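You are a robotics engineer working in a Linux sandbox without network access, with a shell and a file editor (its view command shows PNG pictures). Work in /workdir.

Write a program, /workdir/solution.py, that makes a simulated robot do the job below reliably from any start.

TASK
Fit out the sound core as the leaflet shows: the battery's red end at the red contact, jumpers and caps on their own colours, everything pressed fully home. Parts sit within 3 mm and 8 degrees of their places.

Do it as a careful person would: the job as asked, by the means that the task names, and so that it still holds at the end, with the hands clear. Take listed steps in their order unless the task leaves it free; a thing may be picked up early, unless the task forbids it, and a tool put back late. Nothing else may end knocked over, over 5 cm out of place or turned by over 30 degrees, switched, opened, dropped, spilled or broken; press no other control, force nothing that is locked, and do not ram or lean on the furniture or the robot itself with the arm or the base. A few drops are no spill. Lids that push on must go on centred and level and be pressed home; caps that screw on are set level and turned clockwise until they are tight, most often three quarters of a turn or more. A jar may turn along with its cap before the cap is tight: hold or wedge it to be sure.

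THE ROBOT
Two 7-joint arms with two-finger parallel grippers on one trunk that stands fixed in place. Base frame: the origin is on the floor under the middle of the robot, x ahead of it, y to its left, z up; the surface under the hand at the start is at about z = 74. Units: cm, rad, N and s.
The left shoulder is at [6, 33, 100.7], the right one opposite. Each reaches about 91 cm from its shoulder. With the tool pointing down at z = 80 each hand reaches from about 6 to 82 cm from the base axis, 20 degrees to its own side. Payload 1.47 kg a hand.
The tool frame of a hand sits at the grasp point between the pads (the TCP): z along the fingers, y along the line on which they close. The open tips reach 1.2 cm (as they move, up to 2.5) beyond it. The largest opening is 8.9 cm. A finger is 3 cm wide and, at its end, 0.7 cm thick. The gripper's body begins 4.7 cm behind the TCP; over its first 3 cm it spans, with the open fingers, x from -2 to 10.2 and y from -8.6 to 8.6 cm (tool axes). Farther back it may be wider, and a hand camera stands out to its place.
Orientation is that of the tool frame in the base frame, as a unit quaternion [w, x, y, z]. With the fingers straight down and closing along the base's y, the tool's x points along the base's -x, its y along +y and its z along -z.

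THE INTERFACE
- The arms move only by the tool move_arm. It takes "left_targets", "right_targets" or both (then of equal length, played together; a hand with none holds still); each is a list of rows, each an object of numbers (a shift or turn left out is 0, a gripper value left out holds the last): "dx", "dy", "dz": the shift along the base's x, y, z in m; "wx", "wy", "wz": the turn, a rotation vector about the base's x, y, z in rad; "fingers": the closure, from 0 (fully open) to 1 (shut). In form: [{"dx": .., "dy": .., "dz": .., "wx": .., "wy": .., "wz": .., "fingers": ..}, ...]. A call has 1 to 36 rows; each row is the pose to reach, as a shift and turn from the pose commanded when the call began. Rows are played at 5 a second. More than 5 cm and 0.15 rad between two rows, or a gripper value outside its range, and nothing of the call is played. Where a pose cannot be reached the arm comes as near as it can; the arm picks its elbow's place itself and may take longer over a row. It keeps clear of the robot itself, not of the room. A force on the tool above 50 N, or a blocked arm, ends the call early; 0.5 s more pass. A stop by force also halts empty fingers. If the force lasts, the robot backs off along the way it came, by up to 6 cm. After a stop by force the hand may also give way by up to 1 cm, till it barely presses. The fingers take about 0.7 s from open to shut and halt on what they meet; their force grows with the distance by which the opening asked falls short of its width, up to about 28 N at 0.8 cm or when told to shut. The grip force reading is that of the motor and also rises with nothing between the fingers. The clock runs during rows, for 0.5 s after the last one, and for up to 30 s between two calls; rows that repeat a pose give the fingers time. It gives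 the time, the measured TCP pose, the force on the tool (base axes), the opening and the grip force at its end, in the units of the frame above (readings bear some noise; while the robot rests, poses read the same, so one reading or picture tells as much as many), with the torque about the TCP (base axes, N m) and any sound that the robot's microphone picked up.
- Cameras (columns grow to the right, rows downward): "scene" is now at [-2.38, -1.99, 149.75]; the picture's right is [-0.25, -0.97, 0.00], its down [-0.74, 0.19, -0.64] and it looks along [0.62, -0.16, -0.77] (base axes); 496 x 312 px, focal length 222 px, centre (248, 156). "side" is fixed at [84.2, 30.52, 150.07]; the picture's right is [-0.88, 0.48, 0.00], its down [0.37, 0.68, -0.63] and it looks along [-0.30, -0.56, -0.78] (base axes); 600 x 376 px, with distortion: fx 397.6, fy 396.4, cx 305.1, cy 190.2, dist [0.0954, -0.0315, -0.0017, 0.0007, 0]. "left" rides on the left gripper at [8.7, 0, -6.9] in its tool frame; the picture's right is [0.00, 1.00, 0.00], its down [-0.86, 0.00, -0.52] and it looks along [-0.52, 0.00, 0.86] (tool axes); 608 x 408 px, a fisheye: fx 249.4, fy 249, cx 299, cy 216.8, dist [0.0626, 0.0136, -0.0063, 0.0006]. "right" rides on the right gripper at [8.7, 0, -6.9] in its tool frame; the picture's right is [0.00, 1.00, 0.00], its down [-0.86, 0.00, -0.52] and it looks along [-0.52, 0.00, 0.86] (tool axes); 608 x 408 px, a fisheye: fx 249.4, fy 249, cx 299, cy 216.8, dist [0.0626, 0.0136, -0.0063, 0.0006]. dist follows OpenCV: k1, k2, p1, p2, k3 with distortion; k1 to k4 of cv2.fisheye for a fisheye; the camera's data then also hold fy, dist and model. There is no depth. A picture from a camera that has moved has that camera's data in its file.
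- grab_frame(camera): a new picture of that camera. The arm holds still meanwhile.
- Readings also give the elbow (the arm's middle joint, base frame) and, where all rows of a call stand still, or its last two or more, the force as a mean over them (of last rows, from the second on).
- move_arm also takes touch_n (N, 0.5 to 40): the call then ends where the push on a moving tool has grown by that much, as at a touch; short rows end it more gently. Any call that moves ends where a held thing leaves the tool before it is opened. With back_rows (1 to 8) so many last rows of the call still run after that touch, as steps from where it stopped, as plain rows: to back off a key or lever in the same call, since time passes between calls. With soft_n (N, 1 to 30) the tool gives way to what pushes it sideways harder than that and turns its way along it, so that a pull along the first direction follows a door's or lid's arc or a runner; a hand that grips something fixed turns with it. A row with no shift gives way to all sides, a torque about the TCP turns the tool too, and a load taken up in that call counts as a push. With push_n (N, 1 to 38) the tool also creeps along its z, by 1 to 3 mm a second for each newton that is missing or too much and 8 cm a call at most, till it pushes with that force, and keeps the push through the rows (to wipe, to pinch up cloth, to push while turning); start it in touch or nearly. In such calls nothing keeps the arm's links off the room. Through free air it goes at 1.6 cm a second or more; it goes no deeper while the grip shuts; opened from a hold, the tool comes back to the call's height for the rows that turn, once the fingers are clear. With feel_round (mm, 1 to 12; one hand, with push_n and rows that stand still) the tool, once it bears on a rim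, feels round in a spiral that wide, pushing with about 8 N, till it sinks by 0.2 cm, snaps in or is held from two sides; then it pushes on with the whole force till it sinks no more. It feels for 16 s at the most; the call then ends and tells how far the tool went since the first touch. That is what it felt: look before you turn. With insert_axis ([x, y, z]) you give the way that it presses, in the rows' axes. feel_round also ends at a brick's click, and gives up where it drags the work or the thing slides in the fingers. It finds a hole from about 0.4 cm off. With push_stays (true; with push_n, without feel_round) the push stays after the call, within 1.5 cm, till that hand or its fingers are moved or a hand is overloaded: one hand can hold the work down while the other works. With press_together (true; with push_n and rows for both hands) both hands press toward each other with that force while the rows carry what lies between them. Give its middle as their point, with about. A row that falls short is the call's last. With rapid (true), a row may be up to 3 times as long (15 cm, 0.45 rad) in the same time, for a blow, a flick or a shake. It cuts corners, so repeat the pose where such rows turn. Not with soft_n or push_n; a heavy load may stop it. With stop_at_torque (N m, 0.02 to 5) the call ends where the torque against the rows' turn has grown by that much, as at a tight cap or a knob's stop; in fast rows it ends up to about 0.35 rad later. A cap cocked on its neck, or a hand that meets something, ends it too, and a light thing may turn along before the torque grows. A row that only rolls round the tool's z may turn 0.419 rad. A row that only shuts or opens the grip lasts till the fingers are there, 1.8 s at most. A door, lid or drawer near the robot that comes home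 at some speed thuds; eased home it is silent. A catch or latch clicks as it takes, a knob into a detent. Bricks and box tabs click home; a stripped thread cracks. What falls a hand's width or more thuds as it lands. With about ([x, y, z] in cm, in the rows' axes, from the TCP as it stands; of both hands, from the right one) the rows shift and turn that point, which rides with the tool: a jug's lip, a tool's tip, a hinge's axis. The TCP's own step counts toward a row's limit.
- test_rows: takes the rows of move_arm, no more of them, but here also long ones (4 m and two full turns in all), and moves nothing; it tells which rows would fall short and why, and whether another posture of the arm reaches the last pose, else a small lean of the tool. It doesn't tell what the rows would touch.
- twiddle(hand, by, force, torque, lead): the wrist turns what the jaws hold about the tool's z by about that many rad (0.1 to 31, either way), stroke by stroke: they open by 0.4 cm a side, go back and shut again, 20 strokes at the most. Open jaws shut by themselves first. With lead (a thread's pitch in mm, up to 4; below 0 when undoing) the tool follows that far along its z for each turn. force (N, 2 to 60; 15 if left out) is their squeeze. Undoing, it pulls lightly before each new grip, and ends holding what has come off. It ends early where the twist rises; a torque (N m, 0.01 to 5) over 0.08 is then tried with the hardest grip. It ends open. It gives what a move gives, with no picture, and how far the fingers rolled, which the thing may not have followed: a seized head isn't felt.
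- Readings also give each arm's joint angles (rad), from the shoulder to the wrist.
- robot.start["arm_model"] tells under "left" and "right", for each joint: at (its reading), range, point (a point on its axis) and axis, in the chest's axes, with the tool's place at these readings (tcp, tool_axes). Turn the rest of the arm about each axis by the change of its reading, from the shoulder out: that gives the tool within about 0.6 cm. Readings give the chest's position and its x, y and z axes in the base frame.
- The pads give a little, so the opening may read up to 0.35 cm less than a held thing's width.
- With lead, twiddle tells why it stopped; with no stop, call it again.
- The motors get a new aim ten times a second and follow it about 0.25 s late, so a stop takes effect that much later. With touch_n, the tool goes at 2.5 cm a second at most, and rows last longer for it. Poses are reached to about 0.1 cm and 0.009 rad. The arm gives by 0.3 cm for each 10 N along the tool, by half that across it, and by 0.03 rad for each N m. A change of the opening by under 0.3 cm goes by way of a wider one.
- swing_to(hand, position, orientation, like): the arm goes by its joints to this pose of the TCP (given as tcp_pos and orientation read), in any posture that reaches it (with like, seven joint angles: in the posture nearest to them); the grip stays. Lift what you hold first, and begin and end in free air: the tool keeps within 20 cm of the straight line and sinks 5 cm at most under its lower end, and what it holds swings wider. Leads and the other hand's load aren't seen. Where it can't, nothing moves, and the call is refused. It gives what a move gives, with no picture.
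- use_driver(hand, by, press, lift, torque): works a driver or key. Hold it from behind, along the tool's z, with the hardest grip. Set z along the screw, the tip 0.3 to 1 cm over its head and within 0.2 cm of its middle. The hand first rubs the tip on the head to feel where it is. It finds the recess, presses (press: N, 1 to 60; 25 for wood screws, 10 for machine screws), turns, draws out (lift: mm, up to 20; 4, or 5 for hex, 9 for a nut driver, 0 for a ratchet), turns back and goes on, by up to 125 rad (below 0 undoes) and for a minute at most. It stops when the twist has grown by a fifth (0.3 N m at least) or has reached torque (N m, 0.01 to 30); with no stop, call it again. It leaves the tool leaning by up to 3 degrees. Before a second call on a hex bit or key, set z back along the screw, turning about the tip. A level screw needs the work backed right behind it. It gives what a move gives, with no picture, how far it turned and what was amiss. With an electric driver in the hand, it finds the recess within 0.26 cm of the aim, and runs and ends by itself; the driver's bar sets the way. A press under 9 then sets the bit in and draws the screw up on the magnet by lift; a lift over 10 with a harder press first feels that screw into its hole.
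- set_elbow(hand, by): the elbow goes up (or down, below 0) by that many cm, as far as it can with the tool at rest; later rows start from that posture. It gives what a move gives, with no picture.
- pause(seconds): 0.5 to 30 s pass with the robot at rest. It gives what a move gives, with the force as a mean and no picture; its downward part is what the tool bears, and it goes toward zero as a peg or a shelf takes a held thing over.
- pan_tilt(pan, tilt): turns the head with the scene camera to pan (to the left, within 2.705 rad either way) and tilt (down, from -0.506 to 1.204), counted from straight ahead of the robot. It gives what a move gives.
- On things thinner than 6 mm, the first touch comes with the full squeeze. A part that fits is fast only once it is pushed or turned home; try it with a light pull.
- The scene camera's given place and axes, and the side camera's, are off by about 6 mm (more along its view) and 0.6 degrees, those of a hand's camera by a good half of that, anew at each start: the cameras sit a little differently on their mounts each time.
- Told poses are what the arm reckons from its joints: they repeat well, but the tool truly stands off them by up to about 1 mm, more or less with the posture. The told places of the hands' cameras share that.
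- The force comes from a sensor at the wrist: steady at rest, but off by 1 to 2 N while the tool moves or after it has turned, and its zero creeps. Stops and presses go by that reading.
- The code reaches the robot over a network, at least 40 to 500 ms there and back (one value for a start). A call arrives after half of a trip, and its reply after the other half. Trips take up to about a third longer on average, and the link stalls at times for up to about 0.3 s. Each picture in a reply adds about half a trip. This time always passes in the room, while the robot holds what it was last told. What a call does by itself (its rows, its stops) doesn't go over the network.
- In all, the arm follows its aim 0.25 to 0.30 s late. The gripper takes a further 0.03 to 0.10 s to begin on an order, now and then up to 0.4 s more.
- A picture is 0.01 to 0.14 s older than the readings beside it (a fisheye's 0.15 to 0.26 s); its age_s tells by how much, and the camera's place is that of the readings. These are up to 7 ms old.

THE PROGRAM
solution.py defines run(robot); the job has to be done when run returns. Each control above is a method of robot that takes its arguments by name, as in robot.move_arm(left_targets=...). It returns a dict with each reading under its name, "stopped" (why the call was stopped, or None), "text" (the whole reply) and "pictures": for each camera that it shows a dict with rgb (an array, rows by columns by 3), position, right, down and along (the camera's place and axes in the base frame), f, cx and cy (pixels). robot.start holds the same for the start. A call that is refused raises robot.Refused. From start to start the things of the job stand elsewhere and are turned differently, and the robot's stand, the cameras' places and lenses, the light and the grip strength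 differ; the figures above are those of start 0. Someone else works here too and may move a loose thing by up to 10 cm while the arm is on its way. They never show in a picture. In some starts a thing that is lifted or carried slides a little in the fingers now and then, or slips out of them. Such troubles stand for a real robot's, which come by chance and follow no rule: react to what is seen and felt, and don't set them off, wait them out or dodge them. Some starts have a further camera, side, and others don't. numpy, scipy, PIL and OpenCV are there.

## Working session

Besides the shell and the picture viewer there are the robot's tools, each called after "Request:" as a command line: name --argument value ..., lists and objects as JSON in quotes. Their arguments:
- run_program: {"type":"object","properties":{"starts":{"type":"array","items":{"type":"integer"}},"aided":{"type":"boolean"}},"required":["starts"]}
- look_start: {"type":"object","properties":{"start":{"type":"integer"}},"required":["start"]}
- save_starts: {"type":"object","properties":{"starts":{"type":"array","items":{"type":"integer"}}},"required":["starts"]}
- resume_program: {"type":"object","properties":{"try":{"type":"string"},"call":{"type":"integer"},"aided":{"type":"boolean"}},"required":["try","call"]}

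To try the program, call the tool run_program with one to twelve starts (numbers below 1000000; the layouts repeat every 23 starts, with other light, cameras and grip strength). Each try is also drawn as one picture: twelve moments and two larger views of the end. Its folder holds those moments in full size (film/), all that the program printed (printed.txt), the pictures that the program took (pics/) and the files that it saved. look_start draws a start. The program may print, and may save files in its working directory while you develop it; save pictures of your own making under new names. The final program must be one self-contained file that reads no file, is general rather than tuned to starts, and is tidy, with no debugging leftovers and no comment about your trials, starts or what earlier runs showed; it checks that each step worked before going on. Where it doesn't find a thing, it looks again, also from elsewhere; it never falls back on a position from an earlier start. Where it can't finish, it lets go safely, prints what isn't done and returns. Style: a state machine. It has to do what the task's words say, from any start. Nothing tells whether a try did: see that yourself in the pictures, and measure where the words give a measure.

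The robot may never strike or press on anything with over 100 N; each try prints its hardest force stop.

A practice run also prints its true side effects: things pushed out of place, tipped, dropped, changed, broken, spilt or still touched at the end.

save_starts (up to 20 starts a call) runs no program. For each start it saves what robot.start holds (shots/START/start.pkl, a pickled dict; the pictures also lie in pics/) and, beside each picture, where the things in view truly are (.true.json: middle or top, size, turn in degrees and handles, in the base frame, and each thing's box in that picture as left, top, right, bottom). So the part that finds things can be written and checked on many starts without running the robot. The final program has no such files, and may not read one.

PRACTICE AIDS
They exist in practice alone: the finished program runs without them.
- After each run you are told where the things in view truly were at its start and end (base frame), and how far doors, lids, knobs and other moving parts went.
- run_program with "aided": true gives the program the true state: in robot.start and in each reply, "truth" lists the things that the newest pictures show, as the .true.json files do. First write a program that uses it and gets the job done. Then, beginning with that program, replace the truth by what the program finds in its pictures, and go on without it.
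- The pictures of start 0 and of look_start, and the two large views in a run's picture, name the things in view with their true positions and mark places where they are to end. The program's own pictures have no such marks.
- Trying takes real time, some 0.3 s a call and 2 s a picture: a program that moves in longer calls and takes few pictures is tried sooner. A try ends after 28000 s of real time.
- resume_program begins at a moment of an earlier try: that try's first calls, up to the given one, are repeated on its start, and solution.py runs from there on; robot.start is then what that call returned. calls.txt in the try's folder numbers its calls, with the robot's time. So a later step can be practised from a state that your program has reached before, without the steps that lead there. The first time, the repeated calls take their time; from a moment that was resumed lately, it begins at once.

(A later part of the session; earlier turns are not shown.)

View /workdir/pics/a.png

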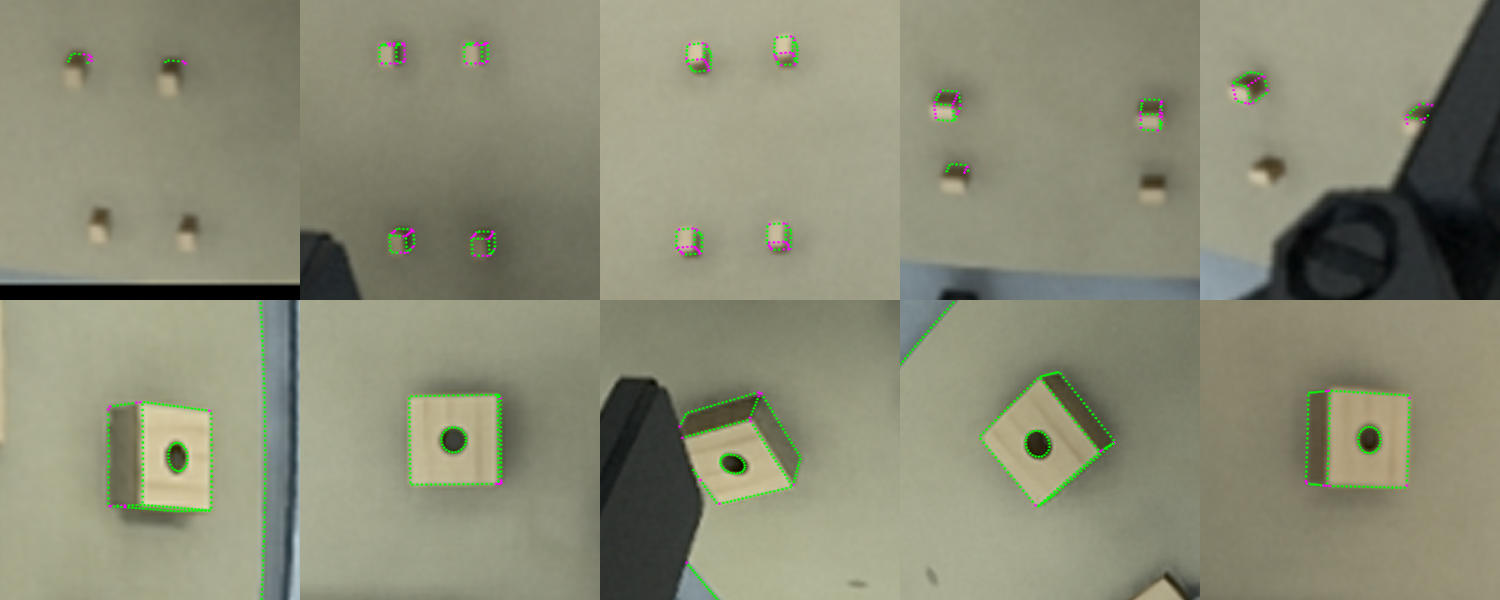

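```bash
cd /workdir; ls; ls src dev runs; wc -l src/*.py dev/*.py; cat src/10_base.py src/20_mesh.py
```

```text
dev
pics
runs
shots
solution.py
src
start0
tab.py
dev:
SP.pkl
armlib.py
b0.py
b1.py
c1.py
cal.pkl
cal0.py
cal1.py
dimfit.py
eng.py
exp1.py
f0.py
f1.py
geo.py
kin.py
m0.py
model_run.py
models0.py
mounts.pkl
pf.py
pf1.pkl
pf2.pkl
pf2.py
pf3.py
sp0.py
sp1.py
sp2.py
spine.pkl
spine2.pkl
survey_run.py

runs:
002_start1
004_start0
005_start0
006_start0
006_start16
006_start19
006_start2
006_start8
006_start9
007_start0
007_start3
008_start0
008_start3
009_start0
010_start1
010_start11
010_start13
010_start14
010_start16
010_start19
010_start2
010_start4
010_start5
010_start6
010_start8
010_start9

src:
10_base.py
20_mesh.py
25_models.py
30_view.py
42_board.py
50_arm.py
   75 src/10_base.py
  122 src/20_mesh.py
   87 src/25_models.py
  136 src/30_view.py
   60 src/42_board.py
  113 src/50_arm.py
   45 dev/armlib.py
    9 dev/b0.py
    5 dev/b1.py
   15 dev/c1.py
   26 dev/cal0.py
   10 dev/cal1.py
   48 dev/dimfit.py
   36 dev/eng.py
   34 dev/exp1.py
    9 dev/f0.py
   13 dev/f1.py
   53 dev/geo.py
   61 dev/kin.py
    9 dev/m0.py
   37 dev/model_run.py
   63 dev/models0.py
   21 dev/pf.py
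    7 dev/pf2.py
    6 dev/pf3.py
   14 dev/sp0.py
   18 dev/sp1.py
   14 dev/sp2.py
   37 dev/survey_run.py
 1183 total
"""Fits out the sound core in the leaflet's order.

Lengths are in cm and poses are 4 x 4 matrices in the base frame. A part's own frame lies in the middle
of its underside as it is fitted, with x along the spine from the speaker towards the lens.
"""
import itertools

import cv2
import numpy as np
from scipy.linalg import block_diag
from scipy.spatial import cKDTree
from scipy.spatial.transform import Rotation

X, Y, Z = np.eye(3)
HANDS = ('left', 'right')


# ---------------------------------------------------------------- poses

def unit(v):
    return v / np.maximum(np.linalg.norm(v, axis=-1, keepdims=True), 1e-12)


def pose(R=np.eye(3), at=(0, 0, 0)):
    R, at = np.asarray(R, float), np.asarray(at, float)
    T = np.zeros(np.broadcast_shapes(R.shape[:-2], at.shape[:-1]) + (4, 4))
    T[..., :3, :3], T[..., :3, 3], T[..., 3, 3] = R, at, 1
    return T


def shift(x=0., y=0., z=0.):
    return pose(at=(x, y, z))


def turn(axis, degrees):
    return pose(Rotation.from_rotvec(np.radians(np.asarray(degrees, float))[..., None] * axis).as_matrix())


def inv(T):
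    R = np.swapaxes(T[..., :3, :3], -1, -2)
    return pose(R, -(R @ T[..., :3, 3:])[..., 0])


def apply(T, points):
    """Moves one point or a list of points by one pose or by each of many poses."""
    points = np.asarray(points)
    moved = points @ np.swapaxes(T[..., :3, :3], -1, -2)
    return moved + (T[..., :3, 3] if points.ndim == 1 else T[..., None, :3, 3])


def twist(delta, about=(0, 0, 0)):
    """The motion of a shift delta[:3] and a turn delta[3:] round the point `about`."""
    delta, about = np.asarray(delta, float), np.asarray(about, float)
    R = Rotation.from_rotvec(delta[..., 3:]).as_matrix()
    return pose(R, about + delta[..., :3] - (R @ about[..., None])[..., 0])


def untwist(T, about=(0, 0, 0)):
    about = np.asarray(about, float)
    return np.r_[apply(T, about) - about, Rotation.from_matrix(T[:3, :3]).as_rotvec()]


def angle_between(A, B):
    """The turn from one pose to another, in degrees."""
    trace = np.einsum('...ij,...ij->...', A[..., :3, :3], B[..., :3, :3])
    return np.degrees(np.arccos(np.clip((trace - 1) / 2, -1, 1)))


def swing_onto(a, b):
    """The least turn that takes the direction a to the direction b."""
    axis = np.cross(a, b)
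    if np.linalg.norm(axis) < 1e-9:
        axis = np.cross(a, X if abs(a[0]) < 0.9 else Y)
    return turn(unit(axis), np.degrees(np.arccos(np.clip(np.dot(a, b), -1, 1))))


# ---------------------------------------------------------------- shapes

class Solid:
    """A surface through a series of rings: from the underside outwards, up, and in again over the top."""

    def __init__(self, rings, paint, rounding=0.):
        self.rings, self.rounding = np.asarray(rings, float), rounding
        self.paint = [paint] * (len(rings) - 1) if isinstance(paint, str) else paint

    def moved(self, T):
        return Solid(apply(T, self.rings), self.paint, self.rounding)


def frame(profile, paint, at=(0, 0), rounding=0.):
    """A rectangular solid; the profile lists half length, half width and height."""
    rings = [[(at[0] + i * a, at[1] + j * b, z) for i, j in ((1, -1), (1, 1), (-1, 1), (-1, -1))]
             for a, b, z in profile]
    return Solid(rings, paint, rounding)


def box(length, width, low, high, paint, at=(0, 0), rounding=0.):
    a, b = length / 2, width / 2
    return frame([(0, 0, low), (a, b, low), (a, b, high), (0, 0, high)], paint, at, rounding)


def lathe(profile, paint, at=(0, 0), sides=24):
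    """A round solid; the profile lists radius and height."""
    a = np.arange(sides) * 2 * np.pi / sides
    return Solid([np.c_[at[0] + r * np.cos(a), at[1] + r * np.sin(a), np.full(sides, z)] for r, z in profile], paint)


def pocket(length, width, low, high, wall, lead, paint, x):
    """Four walls round a hollow of that length and width, with a lead-in at their top."""
    a, b = length / 2, width / 2
    return frame([(a, b, low), (a + wall, b + wall, low), (a + wall, b + wall, high), (a + lead, b + lead, high),
                  (a, b, high - lead), (a, b, low)], paint, (x, 0))


class Shape:
    """Solids as faces to hide things behind, with points along their edges and over their surface."""

    def __init__(self, solids, spacing=0.12, grain=0.2):
        quads, paints, edges = [], [], []
        for solid in solids:
            r, s = solid.rings, np.roll(solid.rings, -1, 1)
            faces = np.stack([r[:-1], s[:-1], s[1:], r[1:]], 2)
            normals = unit(np.cross(faces[:, :, 2] - faces[:, :, 0], faces[:, :, 3] - faces[:, :, 1]))
            quads.append(faces.reshape(-1, 4, 3))
            paints += [p for p in solid.paint for _ in r[0]]
            for k, j in np.ndindex(normals.shape[:2]):
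                pairs = [(r[k + 1, j], normals[k, j - 1], False)]
                if k:
                    pairs.append((s[k, j], normals[k - 1, j], solid.paint[k] != solid.paint[k - 1]))
                for end, other, border in pairs:
                    bend = normals[k, j] @ other
                    if border or bend < 0.9999:
                        edges.append(np.r_[r[k, j], end, normals[k, j], other, border or bend < 0.85, solid.rounding])
        self.quads, self.paints, self.lines = np.concatenate(quads), np.array(paints), np.array(edges)
        areas = np.cross(self.quads[:, 2] - self.quads[:, 0], self.quads[:, 3] - self.quads[:, 1]) / 2
        self.normals = unit(areas)
        self.corners = np.unique(self.quads.reshape(-1, 3).round(4), axis=0)
        self.low, self.high = self.corners.min(0), self.corners.max(0)
        self.middle = (self.low + self.high) / 2
        self.radius = np.linalg.norm(self.corners - self.middle, axis=1).max()
        self.sample_edges(spacing)
        self.sample_surface(np.linalg.norm(areas, axis=1), grain)

    def sample_edges(self, spacing):
        lengths = np.linalg.norm(self.lines[:, 3:6] - self.lines[:, :3], axis=1)
        counts = np.maximum(1, np.round(lengths / spacing)).astype(int)
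        self.line_of = np.repeat(np.arange(len(counts)), counts)
        self.share = np.concatenate([(np.arange(n) + 0.5) / n for n in counts])
        line = self.lines[self.line_of]
        self.along = unit(line[:, 3:6] - line[:, :3])
        self.sides = line[:, 6:12].reshape(-1, 2, 3)
        self.crease, self.rounding = line[:, 12] > 0, line[:, 13]
        self.edge = line[:, :3] + self.share[:, None] * (line[:, 3:6] - line[:, :3])
        self.span = (lengths / counts)[self.line_of]

    def sample_surface(self, areas, grain):
        count = int(areas.sum() / grain ** 2)
        steps = np.arange(count) + 0.5
        face = np.searchsorted(np.cumsum(areas), steps / count * areas.sum())
        q = self.quads[face]
        w0, w1 = np.linalg.norm(q[:, 1] - q[:, 0], axis=1), np.linalg.norm(q[:, 2] - q[:, 3], axis=1)
        u, t = steps * 0.7548776662 % 1, steps * 0.5698402910 % 1
        v = t * (w0 + w1) / (w0 + np.sqrt((1 - t) * w0 ** 2 + t * w1 ** 2) + 1e-12)
        weights = np.c_[(1 - u) * (1 - v), u * (1 - v), u * v, (1 - u) * v]
        self.skin = np.einsum('nk,nki->ni', weights, q)
        self.skin_normal, self.skin_paint, self.skin_area = self.normals[face], self.paints[face], grain ** 2
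        cloud = np.r_[self.corners, self.edge[self.crease], self.skin]
        self.cloud = cloud[np.unique(np.floor(cloud / grain + 0.37), axis=0, return_index=True)[1]]

    def hides(self, eye, points, slack=0.03):
        """Which of the points lie behind this shape as seen from the eye (all in the shape's frame)."""
        height = np.einsum('fi,fi->f', eye - self.quads[:, 0], self.normals)
        hidden = np.zeros(len(points), bool)
        rays = (points - eye).astype(np.float32)
        to_middle = self.middle - eye
        near = np.flatnonzero(np.linalg.norm(np.cross(unit(rays), to_middle), axis=1) < self.radius)
        quads = self.quads[height > 0] - eye
        if len(near) and len(quads):
            rays = rays[near]
            inside = rays @ self.normals[height > 0].T.astype(np.float32) + height[height > 0] < -slack
            for k in range(4):
                inside &= rays @ np.cross(quads[:, k], quads[:, k - 3]).T.astype(np.float32) <= 1e-6
            hidden[near] = inside.any(1)
        return hidden

    def outline(self, eye):
        """The edge points that show from the eye: index, place, and the way in which their picture moves."""
        facing = np.einsum('nki,ni->nk', self.sides, unit(eye - self.edge)) > 0
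        rim = facing[:, 0] != facing[:, 1]
        index = np.flatnonzero(rim | (facing[:, 0] & self.crease))
        index = index[~self.hides(eye, self.edge[index])]
        at, outward, rim = self.edge[index], self.sides[index].sum(1), rim[index]
        across = unit(np.cross(eye - at, self.along[index]))
        across *= np.where(np.einsum('ni,ni->n', across, outward) < 0, -1, 1)[:, None]
        at = at + self.rounding[index, None] * (np.where(rim[:, None], across, unit(outward)) - outward)
        return index, at, across, rim
```

```bash
cd /workdir; cat src/25_models.py src/30_view.py
```

```text
# ---------------------------------------------------------------- the kit

BOARD = np.array([34.0, 11.75, 1.1])
FLOOR = 0.6


def faces(radii, paint, length, height):
    """Rings of paint on both end faces of a block."""
    disc = lathe([(r, length / 2) for r in radii], paint)
    return [disc.moved(shift(z=height / 2) @ turn(Y, side)) for side in (90, -90)]


def post(length, x, inner, thick, high, lead, paint, yaw):
    """An upright that stands `inner` off the middle line, with a lead-in towards that line."""
    cuts = ((inner, FLOOR), (inner, high - lead), (inner + lead, high))
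    rings = [[(x + i * length / 2, y, z) for i, y in ((1, near), (1, inner + thick), (-1, inner + thick), (-1, near))]
             for near, z in cuts]
    return Solid(rings + [[(x, inner + (lead + thick) / 2, high)] * 4], paint).moved(turn(Z, yaw))


def spine_shape():
    solids = [box(30.15, 3.6, 0, FLOOR, 'grey', rounding=0.2)]
    for length, width, x, high in ((1.2, 2.6, -13.77, 1.49), (4.8, 2.4, -2.59, 1.09), (4.0, 2.2, 4.6, 1.19),
                                   (2.0, 2.4, 11.9, 1.49), (1.1, 2.6, 14.14, 1.49)):
        solids.append(pocket(length + 0.04, width + 0.04, FLOOR, high, 0.33, 0.13, 'grey', x))
    cradle = [post(1.86, 0, 3.28, 0.31, 2.28, 0.15, paint, yaw) for paint, yaw in (('red', -90), ('black', 90))]
    cradle += [post(length, side * x, 0.92, 0.43, 1.69, 0.13, 'grey', yaw)
               for length, x in ((0.86, 2.87), (0.3, 1.21)) for side in (1, -1) for yaw in (0, 180)]
    solids += [solid.moved(shift(-9.18)) for solid in cradle]
    for x, outer, inner, high, paint in ((1.21, 0.7, 0.29, 1.77, 'steel'), (8.6, 1.01, 0.73, 1.29, 'brass')):
        solids.append(lathe([(inner, FLOOR), (outer, FLOOR), (outer, high), (inner + 0.08, high),
                             (inner, high - 0.08), (inner, FLOOR)], paint, (x, 0)))
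    for side in (1, -1):
        solids += [box(0.97, 2.86, 0, 0.44, 'wood', (side * 15.64, 0)), box(7.96, 0.97, 0, 0.44, 'wood', (0, side * 2.36))]
    return Shape(solids, 0.15, 0.25)


def jumper(paint):
    return [box(1.2, 1.6, 0.7, 1.93, paint, rounding=0.08), box(0.97, 1.37, 0, 0.7, paint)]


def cap(paint):
    profile = [(0, 0.8), (0.31, 0.8), (0.31, 0.1), (0.41, 0), (0.75, 0), (0.75, 1.02), (0.6, 1.17), (0, 1.17)]
    return [lathe(profile, ['black'] * 2 + [paint] * 5)]


def kit_solids():
    stem = [(0.78, 1.56), (0.76, 1.56), (0.29, 1.56), (0.29, 2.32), (0, 2.32)]
    return {
        'speaker': [box(1.2, 2.6, 0, 2.6, 'black', rounding=0.2)]
        + faces((1.16, 1.14, 0.42, 0), ['black', 'slate', 'bronze'], 1.24, 2.6),
        'battery': [lathe([(0, -3.24), (0.9, -3.24), (0.9, 1.98), (0.9, 3.24), (0, 3.24)],
                          ['green', 'green', 'red', 'red']).moved(shift(z=0.9) @ turn(Y, 90))],
        'clip': [box(0.99, 2.72, 1.85, 2.24, 'yellow', rounding=0.05)]
        + [box(0.99, 0.42, 0, 1.85, 'yellow', (0, y), 0.05) for y in (1.15, -1.15)],
        'sound card': [frame([(0, 0, 0), (2.38, 1.18, 0), (2.38, 1.18, 1.03), (2.38, 1.18, 1.25), (0, 0, 1.25)],
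                             ['black', 'black', 'green', 'green']), box(1.0, 1.2, 1.25, 1.35, 'black')]
        + [pocket(1.0, 1.4, 1.25, 1.86, 0.34, 0.135, paint, x) for paint, x in (('red', -1.4), ('white', 1.4))],
        'switch block': [box(4.0, 2.2, 0, 1.55, 'slate', rounding=0.16)]
        + [lathe(stem, ['slate'] + [paint] * 3, (x, 0)) for paint, x in (('orange', -1.1), ('blue', 1.1))],
        'red jumper': jumper('red'),
        'white jumper': jumper('white'),
        'cutoff pin': [lathe([(0, 0), (0.18, 0), (0.26, 0.08), (0.26, 0.9), (0.7, 0.9), (0.7, 2.0), (0.6, 2.1), (0, 2.1)],
                             'steel')],
        'orange cap': cap('orange'),
        'blue cap': cap('blue'),
        'crystal': [lathe([(0, 0), (0.7, 0), (0.7, 1.8), (0, 2.58)], 'purple', sides=6).moved(turn(Z, 30))],
        'light module': [box(2.0, 2.39, 0, 2.39, 'copper', rounding=0.08)]
        + faces((0.54, 0.52, 0), ['copper', 'lamp'], 2.04, 2.39),
        'lens': [box(1.1, 2.58, 0, 2.58, 'teal', rounding=0.17)] + faces((1.1, 1.08, 0), ['teal', 'glass'], 1.16, 2.58),
        'cage': [lathe([(1.04, 0.68), (1.04, 0.1), (1.14, 0), (1.4, 0), (1.4, 0.68), (1.04, 0.68)], 'brass'),
                 lathe([(0, 2.76), (1.4, 2.76), (1.4, 3.68), (1.2, 3.88), (0, 3.88)], 'brass')]
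        + [box(0.25, 0.4, 0.68, 2.76, 'brass', (1.235, 0)).moved(turn(Z, yaw)) for yaw in range(0, 360, 60)],
    }


def finger_shape():
    """The end of one finger: its pad faces -y and its tip lies at z = 0."""
    return Shape([box(2.86, 0.2, -3.75, -0.07, 'black', (0, 0.1)), box(3.0, 0.5, -3.8, 0, 'black', (0, 0.45)),
                  box(1.6, 0.63, -3.8, -1.0, 'black', (0, 1.015))], 0.2, 1.)


SPINE, FINGER = spine_shape(), finger_shape()
PLATE = Shape([box(2 * BOARD[0], 2 * BOARD[1], -BOARD[2], 0, 'tan')], 0.5, 5.)
KNUCKLE = Shape([frame([(0, 0, -9), (1.3, 3.6, -9), (1.3, 1.1, -3.3), (0, 0, -3.3)], 'black', (0, 1.3))], 9., 9.)

# ---------------------------------------------------------------- pictures

class View:
    """One picture with its camera; `mount` is how far that camera truly stands off its told place."""

    def __init__(self, picture, mount=np.eye(4), hand=None, hiders=()):
        self.rgb = np.asarray(picture['rgb'], np.float32)
        self.focal = np.array([picture['f'], picture.get('fy', picture['f'])])
        self.centre = np.array([picture['cx'], picture['cy']])
        self.fisheye = picture.get('model') == 'fisheye'
        self.dist = picture.get('dist')
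        axes = np.array([picture['right'], picture['down'], picture['along']], float).T
        self.told = pose(Rotation.from_matrix(axes).as_matrix(), picture['position'])
        self.hand, self.hiders = hand, list(hiders)
        self.set_mount(mount)

    def set_mount(self, mount):
        self.pose = self.told @ mount
        self.eye = self.pose[:3, 3]

    def project(self, points):
        c = (points - self.eye) @ self.pose[:3, :3]
        if not self.fisheye:
            return self.centre + self.focal * c[..., :2] / np.maximum(c[..., 2:], 1e-3)
        r = np.maximum(np.hypot(c[..., 0], c[..., 1]), 1e-9)
        a = np.arctan2(r, c[..., 2])
        k, a2 = self.dist, a * a
        bent = a * (1 + a2 * (k[0] + a2 * (k[1] + a2 * (k[2] + a2 * k[3]))))
        return self.centre + self.focal * c[..., :2] * (bent / r)[..., None]

    def holds(self, pixels, border=6):
        """Whether pixels lie in the picture, inside the lens circle and off the gripper's housing."""
        u, v = pixels[..., 0], pixels[..., 1]
        height, width = self.rgb.shape[:2]
        inside = (u > border) & (v > border) & (u < width - border) & (v < height - border)
        if self.fisheye:
            inside &= np.hypot(u - self.centre[0], v - self.centre[1]) < 1.12 * self.focal[0] - border
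            inside &= v < self.centre[1] + 0.58 * self.focal[1] - border
        return inside

    def sample(self, pixels, image=None):
        flat = pixels.reshape(len(pixels), -1, 2).astype(np.float32)
        image = self.rgb if image is None else image
        found = cv2.remap(image, flat, None, cv2.INTER_CUBIC, borderMode=cv2.BORDER_REPLICATE)
        return found.reshape(pixels.shape[:-1] + image.shape[2:])

    def clear(self, points, hiders=()):
        """Which points show in the picture, with the fingers and the given shapes in the way."""
        seen = self.holds(self.project(points))
        for shape, T in itertools.chain(self.hiders, hiders):
            back = inv(T)
            seen[seen] = ~shape.hides(apply(back, self.eye), apply(back, points[seen]), 0.06)
        return seen


class Edges:
    """A shape's edges in one picture, each point with the colour steps that were found across it."""

    def __init__(self, view, shape, T, reach, hiders=(), keep=None, own=False):
        index, at, across, rim = shape.outline(apply(inv(T), view.eye))
        at, across, along = apply(T, at), across @ T[:3, :3].T, shape.along[index] @ T[:3, :3].T
        seen = np.ones(len(at), bool) if keep is None else keep(at)
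        seen[seen] = view.holds(view.project(at[seen])) if own else view.clear(at[seen], hiders)
        self.view, self.index, self.at, self.rim = view, index[seen], at[seen], rim[seen]
        self.pixels = view.project(self.at)
        normal = (view.project(self.at + 0.01 * across[seen]) - self.pixels) / 0.01
        tangent = (view.project(self.at + 0.01 * along[seen]) - self.pixels) / 0.01
        self.gain = across[seen] * np.linalg.norm(normal, axis=1, keepdims=True)
        self.weight = np.minimum(1, shape.span[self.index] * np.linalg.norm(tangent, axis=1) / 3)
        self.normal = unit(normal)
        self.steps, self.strength = np.zeros((2, len(self.at), 4))
        if len(self.at):
            self.find_steps(unit(tangent), reach)

    def find_steps(self, tangent, reach):
        offsets = np.arange(-reach - 1, reach + 1.1, 0.5)
        line = self.pixels[:, None] + offsets[:, None] * self.normal[:, None]
        strips = [self.view.sample(line + k * tangent[:, None]) for k in (-1.2, 0, 1.2)]
        colour = sum(strips) / 3

        def contrast(change, level):
            grey = change.mean(-1, keepdims=True)
            return np.linalg.norm(grey + 1.5 * (change - grey), axis=-1) / (level.mean(-1) + 40)

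        slope = contrast(colour[:, 2:] - colour[:, :-2], colour[:, 1:-1])
        sideways = contrast(strips[2] - strips[0], colour)[:, 2:-2] / 2.4
        before, here, after = slope[:, :-2], slope[:, 1:-1], slope[:, 2:]
        top = (here > before) & (here >= after)
        place = offsets[2:-2] + 0.25 * (before - after) / np.minimum(before + after - 2 * here, -1e-9) * top
        size = np.maximum(here - 1.5 * sideways, 0) * top
        best = np.argsort(-size, axis=1)[:, :4]
        size = np.take_along_axis(size, best, 1)
        self.steps = np.take_along_axis(place, best, 1)
        self.strength = size ** 2 / (size ** 2 + 0.035 ** 2) * (0.6 + 0.4 * size / (size[:, :1] + 1e-9))

    def motion(self, about):
        """How far each point moves across its edge, in pixels, with a twist round `about`."""
        return np.hstack([self.gain, np.cross(self.at - about, self.gain)])

    def agreement(self, blur=0.8):
        return (self.strength * np.exp(-0.5 * (self.steps / blur) ** 2)).max(1, initial=0)


def settle(J, edges, stiffness, blurs, pull=None):
    """The change of the unknowns that lays the edges on their colour steps, and what is known of it."""
    steps, strength, weight = (np.concatenate([getattr(e, k) for e in edges]) for k in ('steps', 'strength', 'weight'))
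    pull = np.zeros(J.shape[1]) if pull is None else pull
    delta, known = np.zeros(J.shape[1]), stiffness
    for blur in blurs:
        for _ in range(3):
            odds = strength * np.exp(-0.5 * ((steps - (J @ delta)[:, None]) / blur) ** 2)
            odds *= (weight / (odds.sum(1) + 0.15) / max(blur, 1) ** 2)[:, None]
            known = (J.T * odds.sum(1)) @ J + stiffness
            delta = np.linalg.solve(known, J.T @ (odds * steps).sum(1) + stiffness @ pull)
    return delta, known


def spread(shifts, degrees):
    """The stiffness of a pose that is known to within those shifts and turns."""
    return np.diag(1 / np.r_[np.broadcast_to(shifts, 3), np.radians(np.broadcast_to(degrees, 3))] ** 2)


def fit(views, shape, T, stiffness, hiders=(), reaches=(5, 3, 2), keep=None):
    """Refines a pose on the edges in the pictures; gives it with the share of its edges that were found."""
    first = T
    for reach in reaches:
        about = apply(T, shape.middle)
        edges = [Edges(view, shape, T, reach, hiders, keep) for view in views]
        J = np.vstack([e.motion(about) for e in edges])
        delta, _ = settle(J, edges, stiffness, (reach / 2.5, reach / 3.5), untwist(first @ inv(T), about))
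        T = twist(delta, about) @ T
    edges = [Edges(view, shape, T, 2, hiders, keep) for view in views]
    weight = np.concatenate([e.weight * np.where(e.rim, 1, 0.5) for e in edges])
    return T, weight @ np.concatenate([e.agreement() for e in edges]) / max(weight.sum(), 5)
```

```bash
cd /workdir; cat src/42_board.py src/50_arm.py dev/eng.py dev/survey_run.py
```

```text
def find_board(views, table):
    """The tan board's rough pose, its y pointing away from the robot, and how much of it showed."""
    cell = 0.5
    grid = np.stack(np.broadcast_arrays(np.arange(15, 105, cell)[:, None], np.arange(-80, 80, cell), table + BOARD[2]), -1)
    votes = []
    for view in views:
        pixels = view.project(grid)
        seen = view.holds(pixels)
        colour = np.log(np.maximum(view.sample(pixels), 0) + 8)
        colour -= np.median(colour[seen], axis=0)
        red, green, blue = np.moveaxis(colour, -1, 0)
        tan = (green - blue > 0.13) & (red - green < green - blue) & (red > green)
        plain = np.abs(colour - colour.mean(-1, keepdims=True)).max(-1) < 0.08
        votes.append(seen * (tan - 0.5 * (plain & (green > -0.5))))
    votes = np.clip(np.sum(votes, 0), -1, 1).astype(np.float32)
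    around = np.stack(np.meshgrid(*[np.arange(-42, 42.1, cell)] * 2, 0, indexing='ij'), -1)[:, :, 0]
    found = []
    for yaw in range(-170, -9, 2):
        beyond = (np.abs(around @ turn(Z, yaw)[:3, :3])[..., :2] - BOARD[:2]).max(-1)
        kernel = np.where(beyond < 0, 1., -1. * (beyond < 4)) / (beyond < 0).sum()
        score = cv2.filter2D(votes, -1, kernel, borderType=cv2.BORDER_CONSTANT)
        best = np.unravel_index(score.argmax(), score.shape)
        found.append((score[best], shift(*grid[best]) @ turn(Z, yaw)))
    score, T = max(found, key=lambda item: item[0])
    return T, score


def calibrate(views, arms, spine):
    """Finds the spine's pose together with how each hand camera truly sits, from pictures of the bare spine."""
    first = spine
    stiffness = block_diag(spread((2, 2, 0.05), (0.05, 0.05, 5)), *[spread(0.25, 0.4)] * 2, *[spread(0.02, 0.05)] * len(views))
    for reach, shapes in ((24, [PLATE]), (14, [PLATE]), (8, [PLATE]), (5, [PLATE, FINGER]), (4, [PLATE, SPINE, FINGER]),
                          (3, [SPINE, FINGER]), (2, [SPINE, FINGER]), (2, [SPINE, FINGER])):
        edges, rows = [], []
        for k, view in enumerate(views):
            view.set_mount(arms[view.hand].mount)
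            things = [(shape, spine) for shape in shapes if shape is not FINGER]
            for shape, T in things + [item for item in view.hiders if item[0] in shapes]:
                if shape is FINGER:
                    found = Edges(view, shape, T, reach, keep=lambda at: apply(inv(T), at)[:, 2] > -2.6, own=True)
                    found.weight *= found.rim
                else:
                    found = Edges(view, shape, T, reach, keep=lambda at: np.linalg.norm(at - view.eye, axis=1) < 30)
                J = np.zeros((len(found.at), len(views) + 3, 6))
                J[:, 1 + HANDS.index(view.hand)] = -found.motion(view.eye) @ np.kron(np.eye(2), view.pose[:3, :3])
                if shape is not FINGER:
                    J[:, 0], J[:, 3 + k] = found.motion(spine[:3, 3]), found.motion(view.eye)
                edges.append(found)
                rows.append(J.reshape(len(J), len(stiffness)))
        pull = np.r_[untwist(first @ inv(spine), spine[:3, 3]), np.ravel([-untwist(arms[hand].mount) for hand in HANDS]),
                     np.zeros(6 * len(views))]
        delta = settle(np.vstack(rows), edges, 4 * stiffness, (reach / 2.5, reach / 3.5), pull)[0].reshape(-1, 6)
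        spine = twist(delta[0], spine[:3, 3]) @ spine
        for hand, change in zip(HANDS, delta[1:]):
            arms[hand].mount = arms[hand].mount @ twist(change)
    for view in views:
        view.set_mount(arms[view.hand].mount)
    return spine, np.concatenate([found.agreement() for found in edges]).mean()


# ---------------------------------------------------------------- arms

DOWN = pose(np.diag([1., -1., -1.]))
CAMERA = shift(8.7, 0, -6.87) @ turn(Y, -31.1) @ turn(Z, 90)
WIDEST = 8.88


def tip_height(opening):
    """How far the finger tips reach beyond the TCP at that opening."""
    return np.sqrt(5.5 ** 2 - (opening / 2 - 0.89) ** 2) - 3.0


def hand_view(picture, hand, mount, opening):
    """A hand camera's picture, with the tool's pose and the fingers that stand in it."""
    view = View(picture, mount, hand)
    view.tool = view.told @ inv(CAMERA)
    view.hiders = [(shape, view.tool @ turn(Z, side) @ shift(0, opening / 2, tip_height(opening)))
                   for shape in (FINGER, KNUCKLE) for side in (0, 180)]
    return view


class Arm:
    """One arm: its readings, its kinematics and its plain moves."""

    def __init__(self, robot, hand):
        self.robot, self.hand = robot, hand
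        model = robot.start['arm_model'][hand]
        chest = pose(np.array(robot.start['chest axes']).T, robot.start['chest position'])
        self.at, (self.low, self.high) = np.array(model['at']), np.array(model['range']).T
        self.points, self.axes = apply(chest, model['point']), unit(np.array(model['axis']) @ chest[:3, :3].T)
        self.tool = chest @ pose(Rotation.from_matrix(np.array(model['tool_axes']).T).as_matrix(), model['tcp'])
        self.mount = np.eye(4)
        self.read(robot.start)

    def read(self, reply):
        self.reply = reply
        quaternion, at, self.joints, self.force, self.opening = (
            np.array(reply[f'{self.hand}_{name}'], float)
            for name in ('orientation', 'tcp_pos', 'joint angles', 'contact_force', 'opening'))
        self.pose = pose(Rotation.from_quat(np.roll(quaternion, -1)).as_matrix(), at)
        return reply

    def forward(self, q):
        """Tool poses for many postures, with a point and the direction of each joint's axis."""
        T, points, axes = np.tile(np.eye(4), (len(q), 1, 1)), [], []
        for point, axis, angle in zip(self.points, self.axes, (q - self.at).T):
            points.append(apply(T, point))
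            axes.append(T[:, :3, :3] @ axis)
            T = T @ twist(np.c_[np.zeros((len(q), 3)), angle[:, None] * axis], point)
        return T @ self.tool, np.stack(points, 1), np.stack(axes, 1)

    def lack(self, q, goals):
        T, points, axes = self.forward(q)
        turns = Rotation.from_matrix(goals[:, :3, :3] @ T[:, :3, :3].transpose(0, 2, 1)).as_rotvec()
        J = np.concatenate([np.cross(axes, T[:, None, :3, 3] - points) / 30, axes], 2).transpose(0, 2, 1)
        return np.c_[(goals - T)[:, :3, 3] / 30, turns], J

    def inverse(self, goals):
        """Elbow-up joint angles for many tool poses, and whether each is reached clear of the joints' ends."""
        wrist = apply(goals, -24 * Z) - self.points[0]
        q = np.tile([0, 0.3, 0, 1.5, 0, 1.3, 0.], (len(goals), 1))
        q[:, 0] = np.arctan2(wrist[:, 1], wrist[:, 0]) * self.axes[0, 2]
        error, J = self.lack(q, goals)
        q[:, 6] = np.einsum('ni,ni->n', error[:, 3:], J[:, 3:, 6])
        for _ in range(20):
            error, J = self.lack(q, goals)
            J[:, :, 2] = 0
            step = (J.transpose(0, 2, 1) @ np.linalg.solve(J @ J.transpose(0, 2, 1) + 1e-3 * np.eye(6), error[..., None]))[..., 0]
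            q += step / np.maximum(1, np.abs(step).max(1, keepdims=True) / 0.4)
            q[:, :6] = np.clip(q[:, :6], self.low[:6] + 0.15, self.high[:6] - 0.15)
            q[:, 3] = np.maximum(q[:, 3], 0.55)
        q[:, 6] = (q[:, 6] + np.pi) % (2 * np.pi) - np.pi
        return q, (np.abs(self.lack(q, goals)[0]).max(1) < 0.004) & (np.abs(q[:, 6]) < self.high[6] - 0.35)

    def play(self, poses, opening=None, **options):
        """Plays one row for each pose; tells whether the call ran to its end."""
        rows = []
        for T in poses:
            change = untwist(T @ inv(self.pose), self.pose[:3, 3]) / [100, 100, 100, 1, 1, 1]
            rows.append(dict(zip(('dx', 'dy', 'dz', 'wx', 'wy', 'wz'), change.tolist())))
            if opening is not None:
                rows[-1]['fingers'] = float(np.clip(1 - opening / WIDEST, 0, 1))
        return not self.read(self.robot.move_arm(**{self.hand + '_targets': rows}, **options))['stopped']

    def follow(self, corners, step=4., opening=None, **options):
        """Goes through the poses in straight lines, by at most `step` cm a row, and rests at the last."""
        corners = [self.pose, *corners]
        changes = [untwist(B @ inv(A), A[:3, 3]) for A, B in zip(corners, corners[1:])]
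        ends = np.cumsum([0] + [max(np.linalg.norm(c[:3]) / step, np.linalg.norm(c[3:]) / 0.125, 1e-6) for c in changes])
        places = np.interp(np.linspace(0, ends[-1], int(np.ceil(ends[-1])) + 1)[1:], ends, np.arange(len(ends)))
        legs = np.minimum(places.astype(int), len(changes) - 1)
        poses = [twist(changes[k] * (t - k), corners[k][:3, 3]) @ corners[k] for k, t in zip(legs, places)]
        poses.append(poses[-1])
        while poses:
            count = min(36, np.argmax(np.r_[angle_between(np.array(poses), self.pose) > 115, True]))
            if not self.play(poses[:count], opening, **options):
                return False
            poses = poses[count:]
        return True

    def swing(self, T, q):
        quaternion = np.roll(Rotation.from_matrix(T[:3, :3]).as_quat(), 1)
        reply = self.robot.swing_to(hand=self.hand, position=T[:3, 3].tolist(), orientation=quaternion.tolist(),
                                    like=q.tolist())
        return not self.read(reply)['stopped']

    def grip(self, opening):
        return self.play([self.pose] * 2, opening)

    def picture(self):
        return self.robot.grab_frame(camera=self.hand)['pictures'][self.hand]
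import sys,glob,json,pickle,time,os
sys.path.insert(0,'/workdir/dev')
import geo
from geo import save
for f in sorted(glob.glob('/workdir/src/*.py')): exec(compile(open(f).read(),f,'exec'))
np.set_printoptions(precision=3,suppress=True,linewidth=170)
def truth(s):
    seen={}
    for f in sorted(glob.glob(f'/workdir/shots/{s}/pics/*.true.json')):
        for t in json.load(open(f))['things']: seen[(t['name'],tuple(t['centre']))]=t
    return list(seen.values())
def overlay(view,items,centre,half,n=256,hiders=(),gamma=.8):
    c=view.project(np.asarray(centre,float)); k=half*249/np.linalg.norm(centre-view.eye); s=n/(2*k)
    A=np.array([[s,0,n/2-s*c[0]],[0,s,n/2-s*c[1]]])
    im=cv2.warpAffine(view.rgb,A,(n,n),flags=cv2.INTER_CUBIC); im=(255*(np.clip(im,0,255)/255)**gamma).astype(np.uint8)
    for shape,T in items:
        e=Edges(view,shape,T,2,hiders); a=e.agreement()
        for p,g in zip(e.pixels@A[:,:2].T+A[:,2],a):
            cv2.circle(im,(int(p[0]*16),int(p[1]*16)),10,(0,255,0) if g>.4 else (255,0,255),-1,cv2.LINE_AA,4)
    return im
def sheet(ims,cols,fn):
    ims=list(ims)+[np.zeros_like(ims[0])]*(-len(ims)%cols)
    save(fn,np.vstack([np.hstack(ims[i:i+cols]) for i in range(0,len(ims),cols)]))
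def survey(s):
    d=sorted(glob.glob(f'/workdir/runs/008_start{s}/views.pkl')+glob.glob(f'/workdir/runs/01[01]_start{s}/views.pkl'))[-1]
    return pickle.load(open(d,'rb'))
SURVEYED=[0,1,2,3,4,5,6,8,9,11,13,14,16,19]
def full(view,items,scale=1.25,own=False):
    im=cv2.resize(view.rgb,None,fx=scale,fy=scale,interpolation=cv2.INTER_CUBIC).clip(0,255).astype(np.uint8)
    for shape,T in items:
        e=Edges(view,shape,T,2,own=own); a=e.agreement()
        for p,g in zip((e.pixels+.5)*scale-.5,a): cv2.circle(im,(int(p[0]*16),int(p[1]*16)),9,(0,255,0) if g>.4 else (255,0,255),-1,cv2.LINE_AA,4)
    return im
def calibrated(s):
    S,m=pickle.load(open('/workdir/dev/cal.pkl','rb'))[s]
    return S,[hand_view(v,v['hand'],m[v['hand']],v['opening']) for v in survey(s)[1]]
import pickle,time
SP={}
def run(robot):
    arms={h:Arm(robot,h) for h in HANDS}
    S,_=find_board([View(robot.start['pictures'][c]) for c in ('scene','left','right')],74)
    log=[]; out=open('log.txt','w')
    park={'left':shift(30,40,102)@DOWN,'right':shift(30,-36,102)@DOWN}
    for h,a in arms.items():
        q,ok=a.inverse(park[h][None]); a.swing(park[h],q[0]); print(h,ok,a.reply['clock'],np.round(a.joints-q[0],2),file=out)
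    def aim(a,eye,target,yaws):
        R=np.array([turn(Z,y)@turn(Y,-t)@DOWN for y in yaws for t in (25,15,5,-5,-15)])
        G=pose(R[:,:3,:3],eye-R[:,:3,:3]@CAMERA[:3,3]); q,ok=a.inverse(G)
        off=np.degrees(np.arccos((G@CAMERA)[:,:3,2]@unit(target-eye)))
        pts=apply(inv(S)@G,np.array([[x,y,z] for x,y,z in ((11.3,2,-6),(11.3,-2,-6),(-6,0,-8),(0,8.7,-5),(0,-8.7,-5),(0,5,1.3),(0,-5,1.3))]))
        ok&=(pts[...,1]-18.2-(pts[...,2]+1.1)*.5).max(1)<-2
        ok&=pts[...,2].min(1)>5
        cost=off+3*np.abs(q-a.joints).max(1)+1e3*~ok
        i=cost.argmin(); return (G[i],q[i]) if ok[i] else None
    def travel(a,G,q):
        t=np.linspace(0,1,12)[1:-1,None]; mid=a.forward(a.joints+t*(q-a.joints))[0]
        mid[:,:3,3]=a.pose[:3,3]+t*(G-a.pose)[:3,3]; mid[:,2,3]=np.maximum(mid[:,2,3],85)
        t0=a.reply['clock']; ok=a.follow([*mid,G]); e=untwist(a.pose@inv(G),G[:3,3])
        print(a.hand,ok,'dt',round(a.reply['clock']-t0,1),'err',e[:3].round(2),np.degrees(e[3:]).round(2),'q7',q[6].round(2),'dq',np.round(a.joints-q,2),file=out)
    for h,sg in (('right',1),('left',-1)):
        a=arms[h]
        st=[((sg*x,y,21),(sg*x,y*.8-1,0),range(-90,91,30),'far') for x,y in ((7,-14),(21,-14),(34,-13),(34,6),(21,7),(7,7))]
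        xc=np.clip((inv(S)@[60,-sg*10,75,1])[0],-8,8)
        for az in (-110,-35,35,110):
            d=turn(Z,az+90)[:3,0]
            st.append((np.array([xc,0,14.5])+d*7,(xc,0,1),[az,az-15,az+15],'near'))
        for eye,target,yaws,kind in st:
            r=aim(a,apply(S,np.array(eye,float)),apply(S,np.array(target,float)),yaws)
            if r is None: print('none',h,eye,file=out); continue
            travel(a,*r); before=a.pose
            P=a.picture(); P.update(hand=h,kind=kind,tool=a.pose,before=before,q=a.joints,opening=float(a.opening)); log.append(P)
        q,ok=a.inverse(park[h][None]); travel(a,park[h],q[0])
    pickle.dump((S,log),open('views.pkl','wb')); out.close(); print(a.reply['clock'])
```

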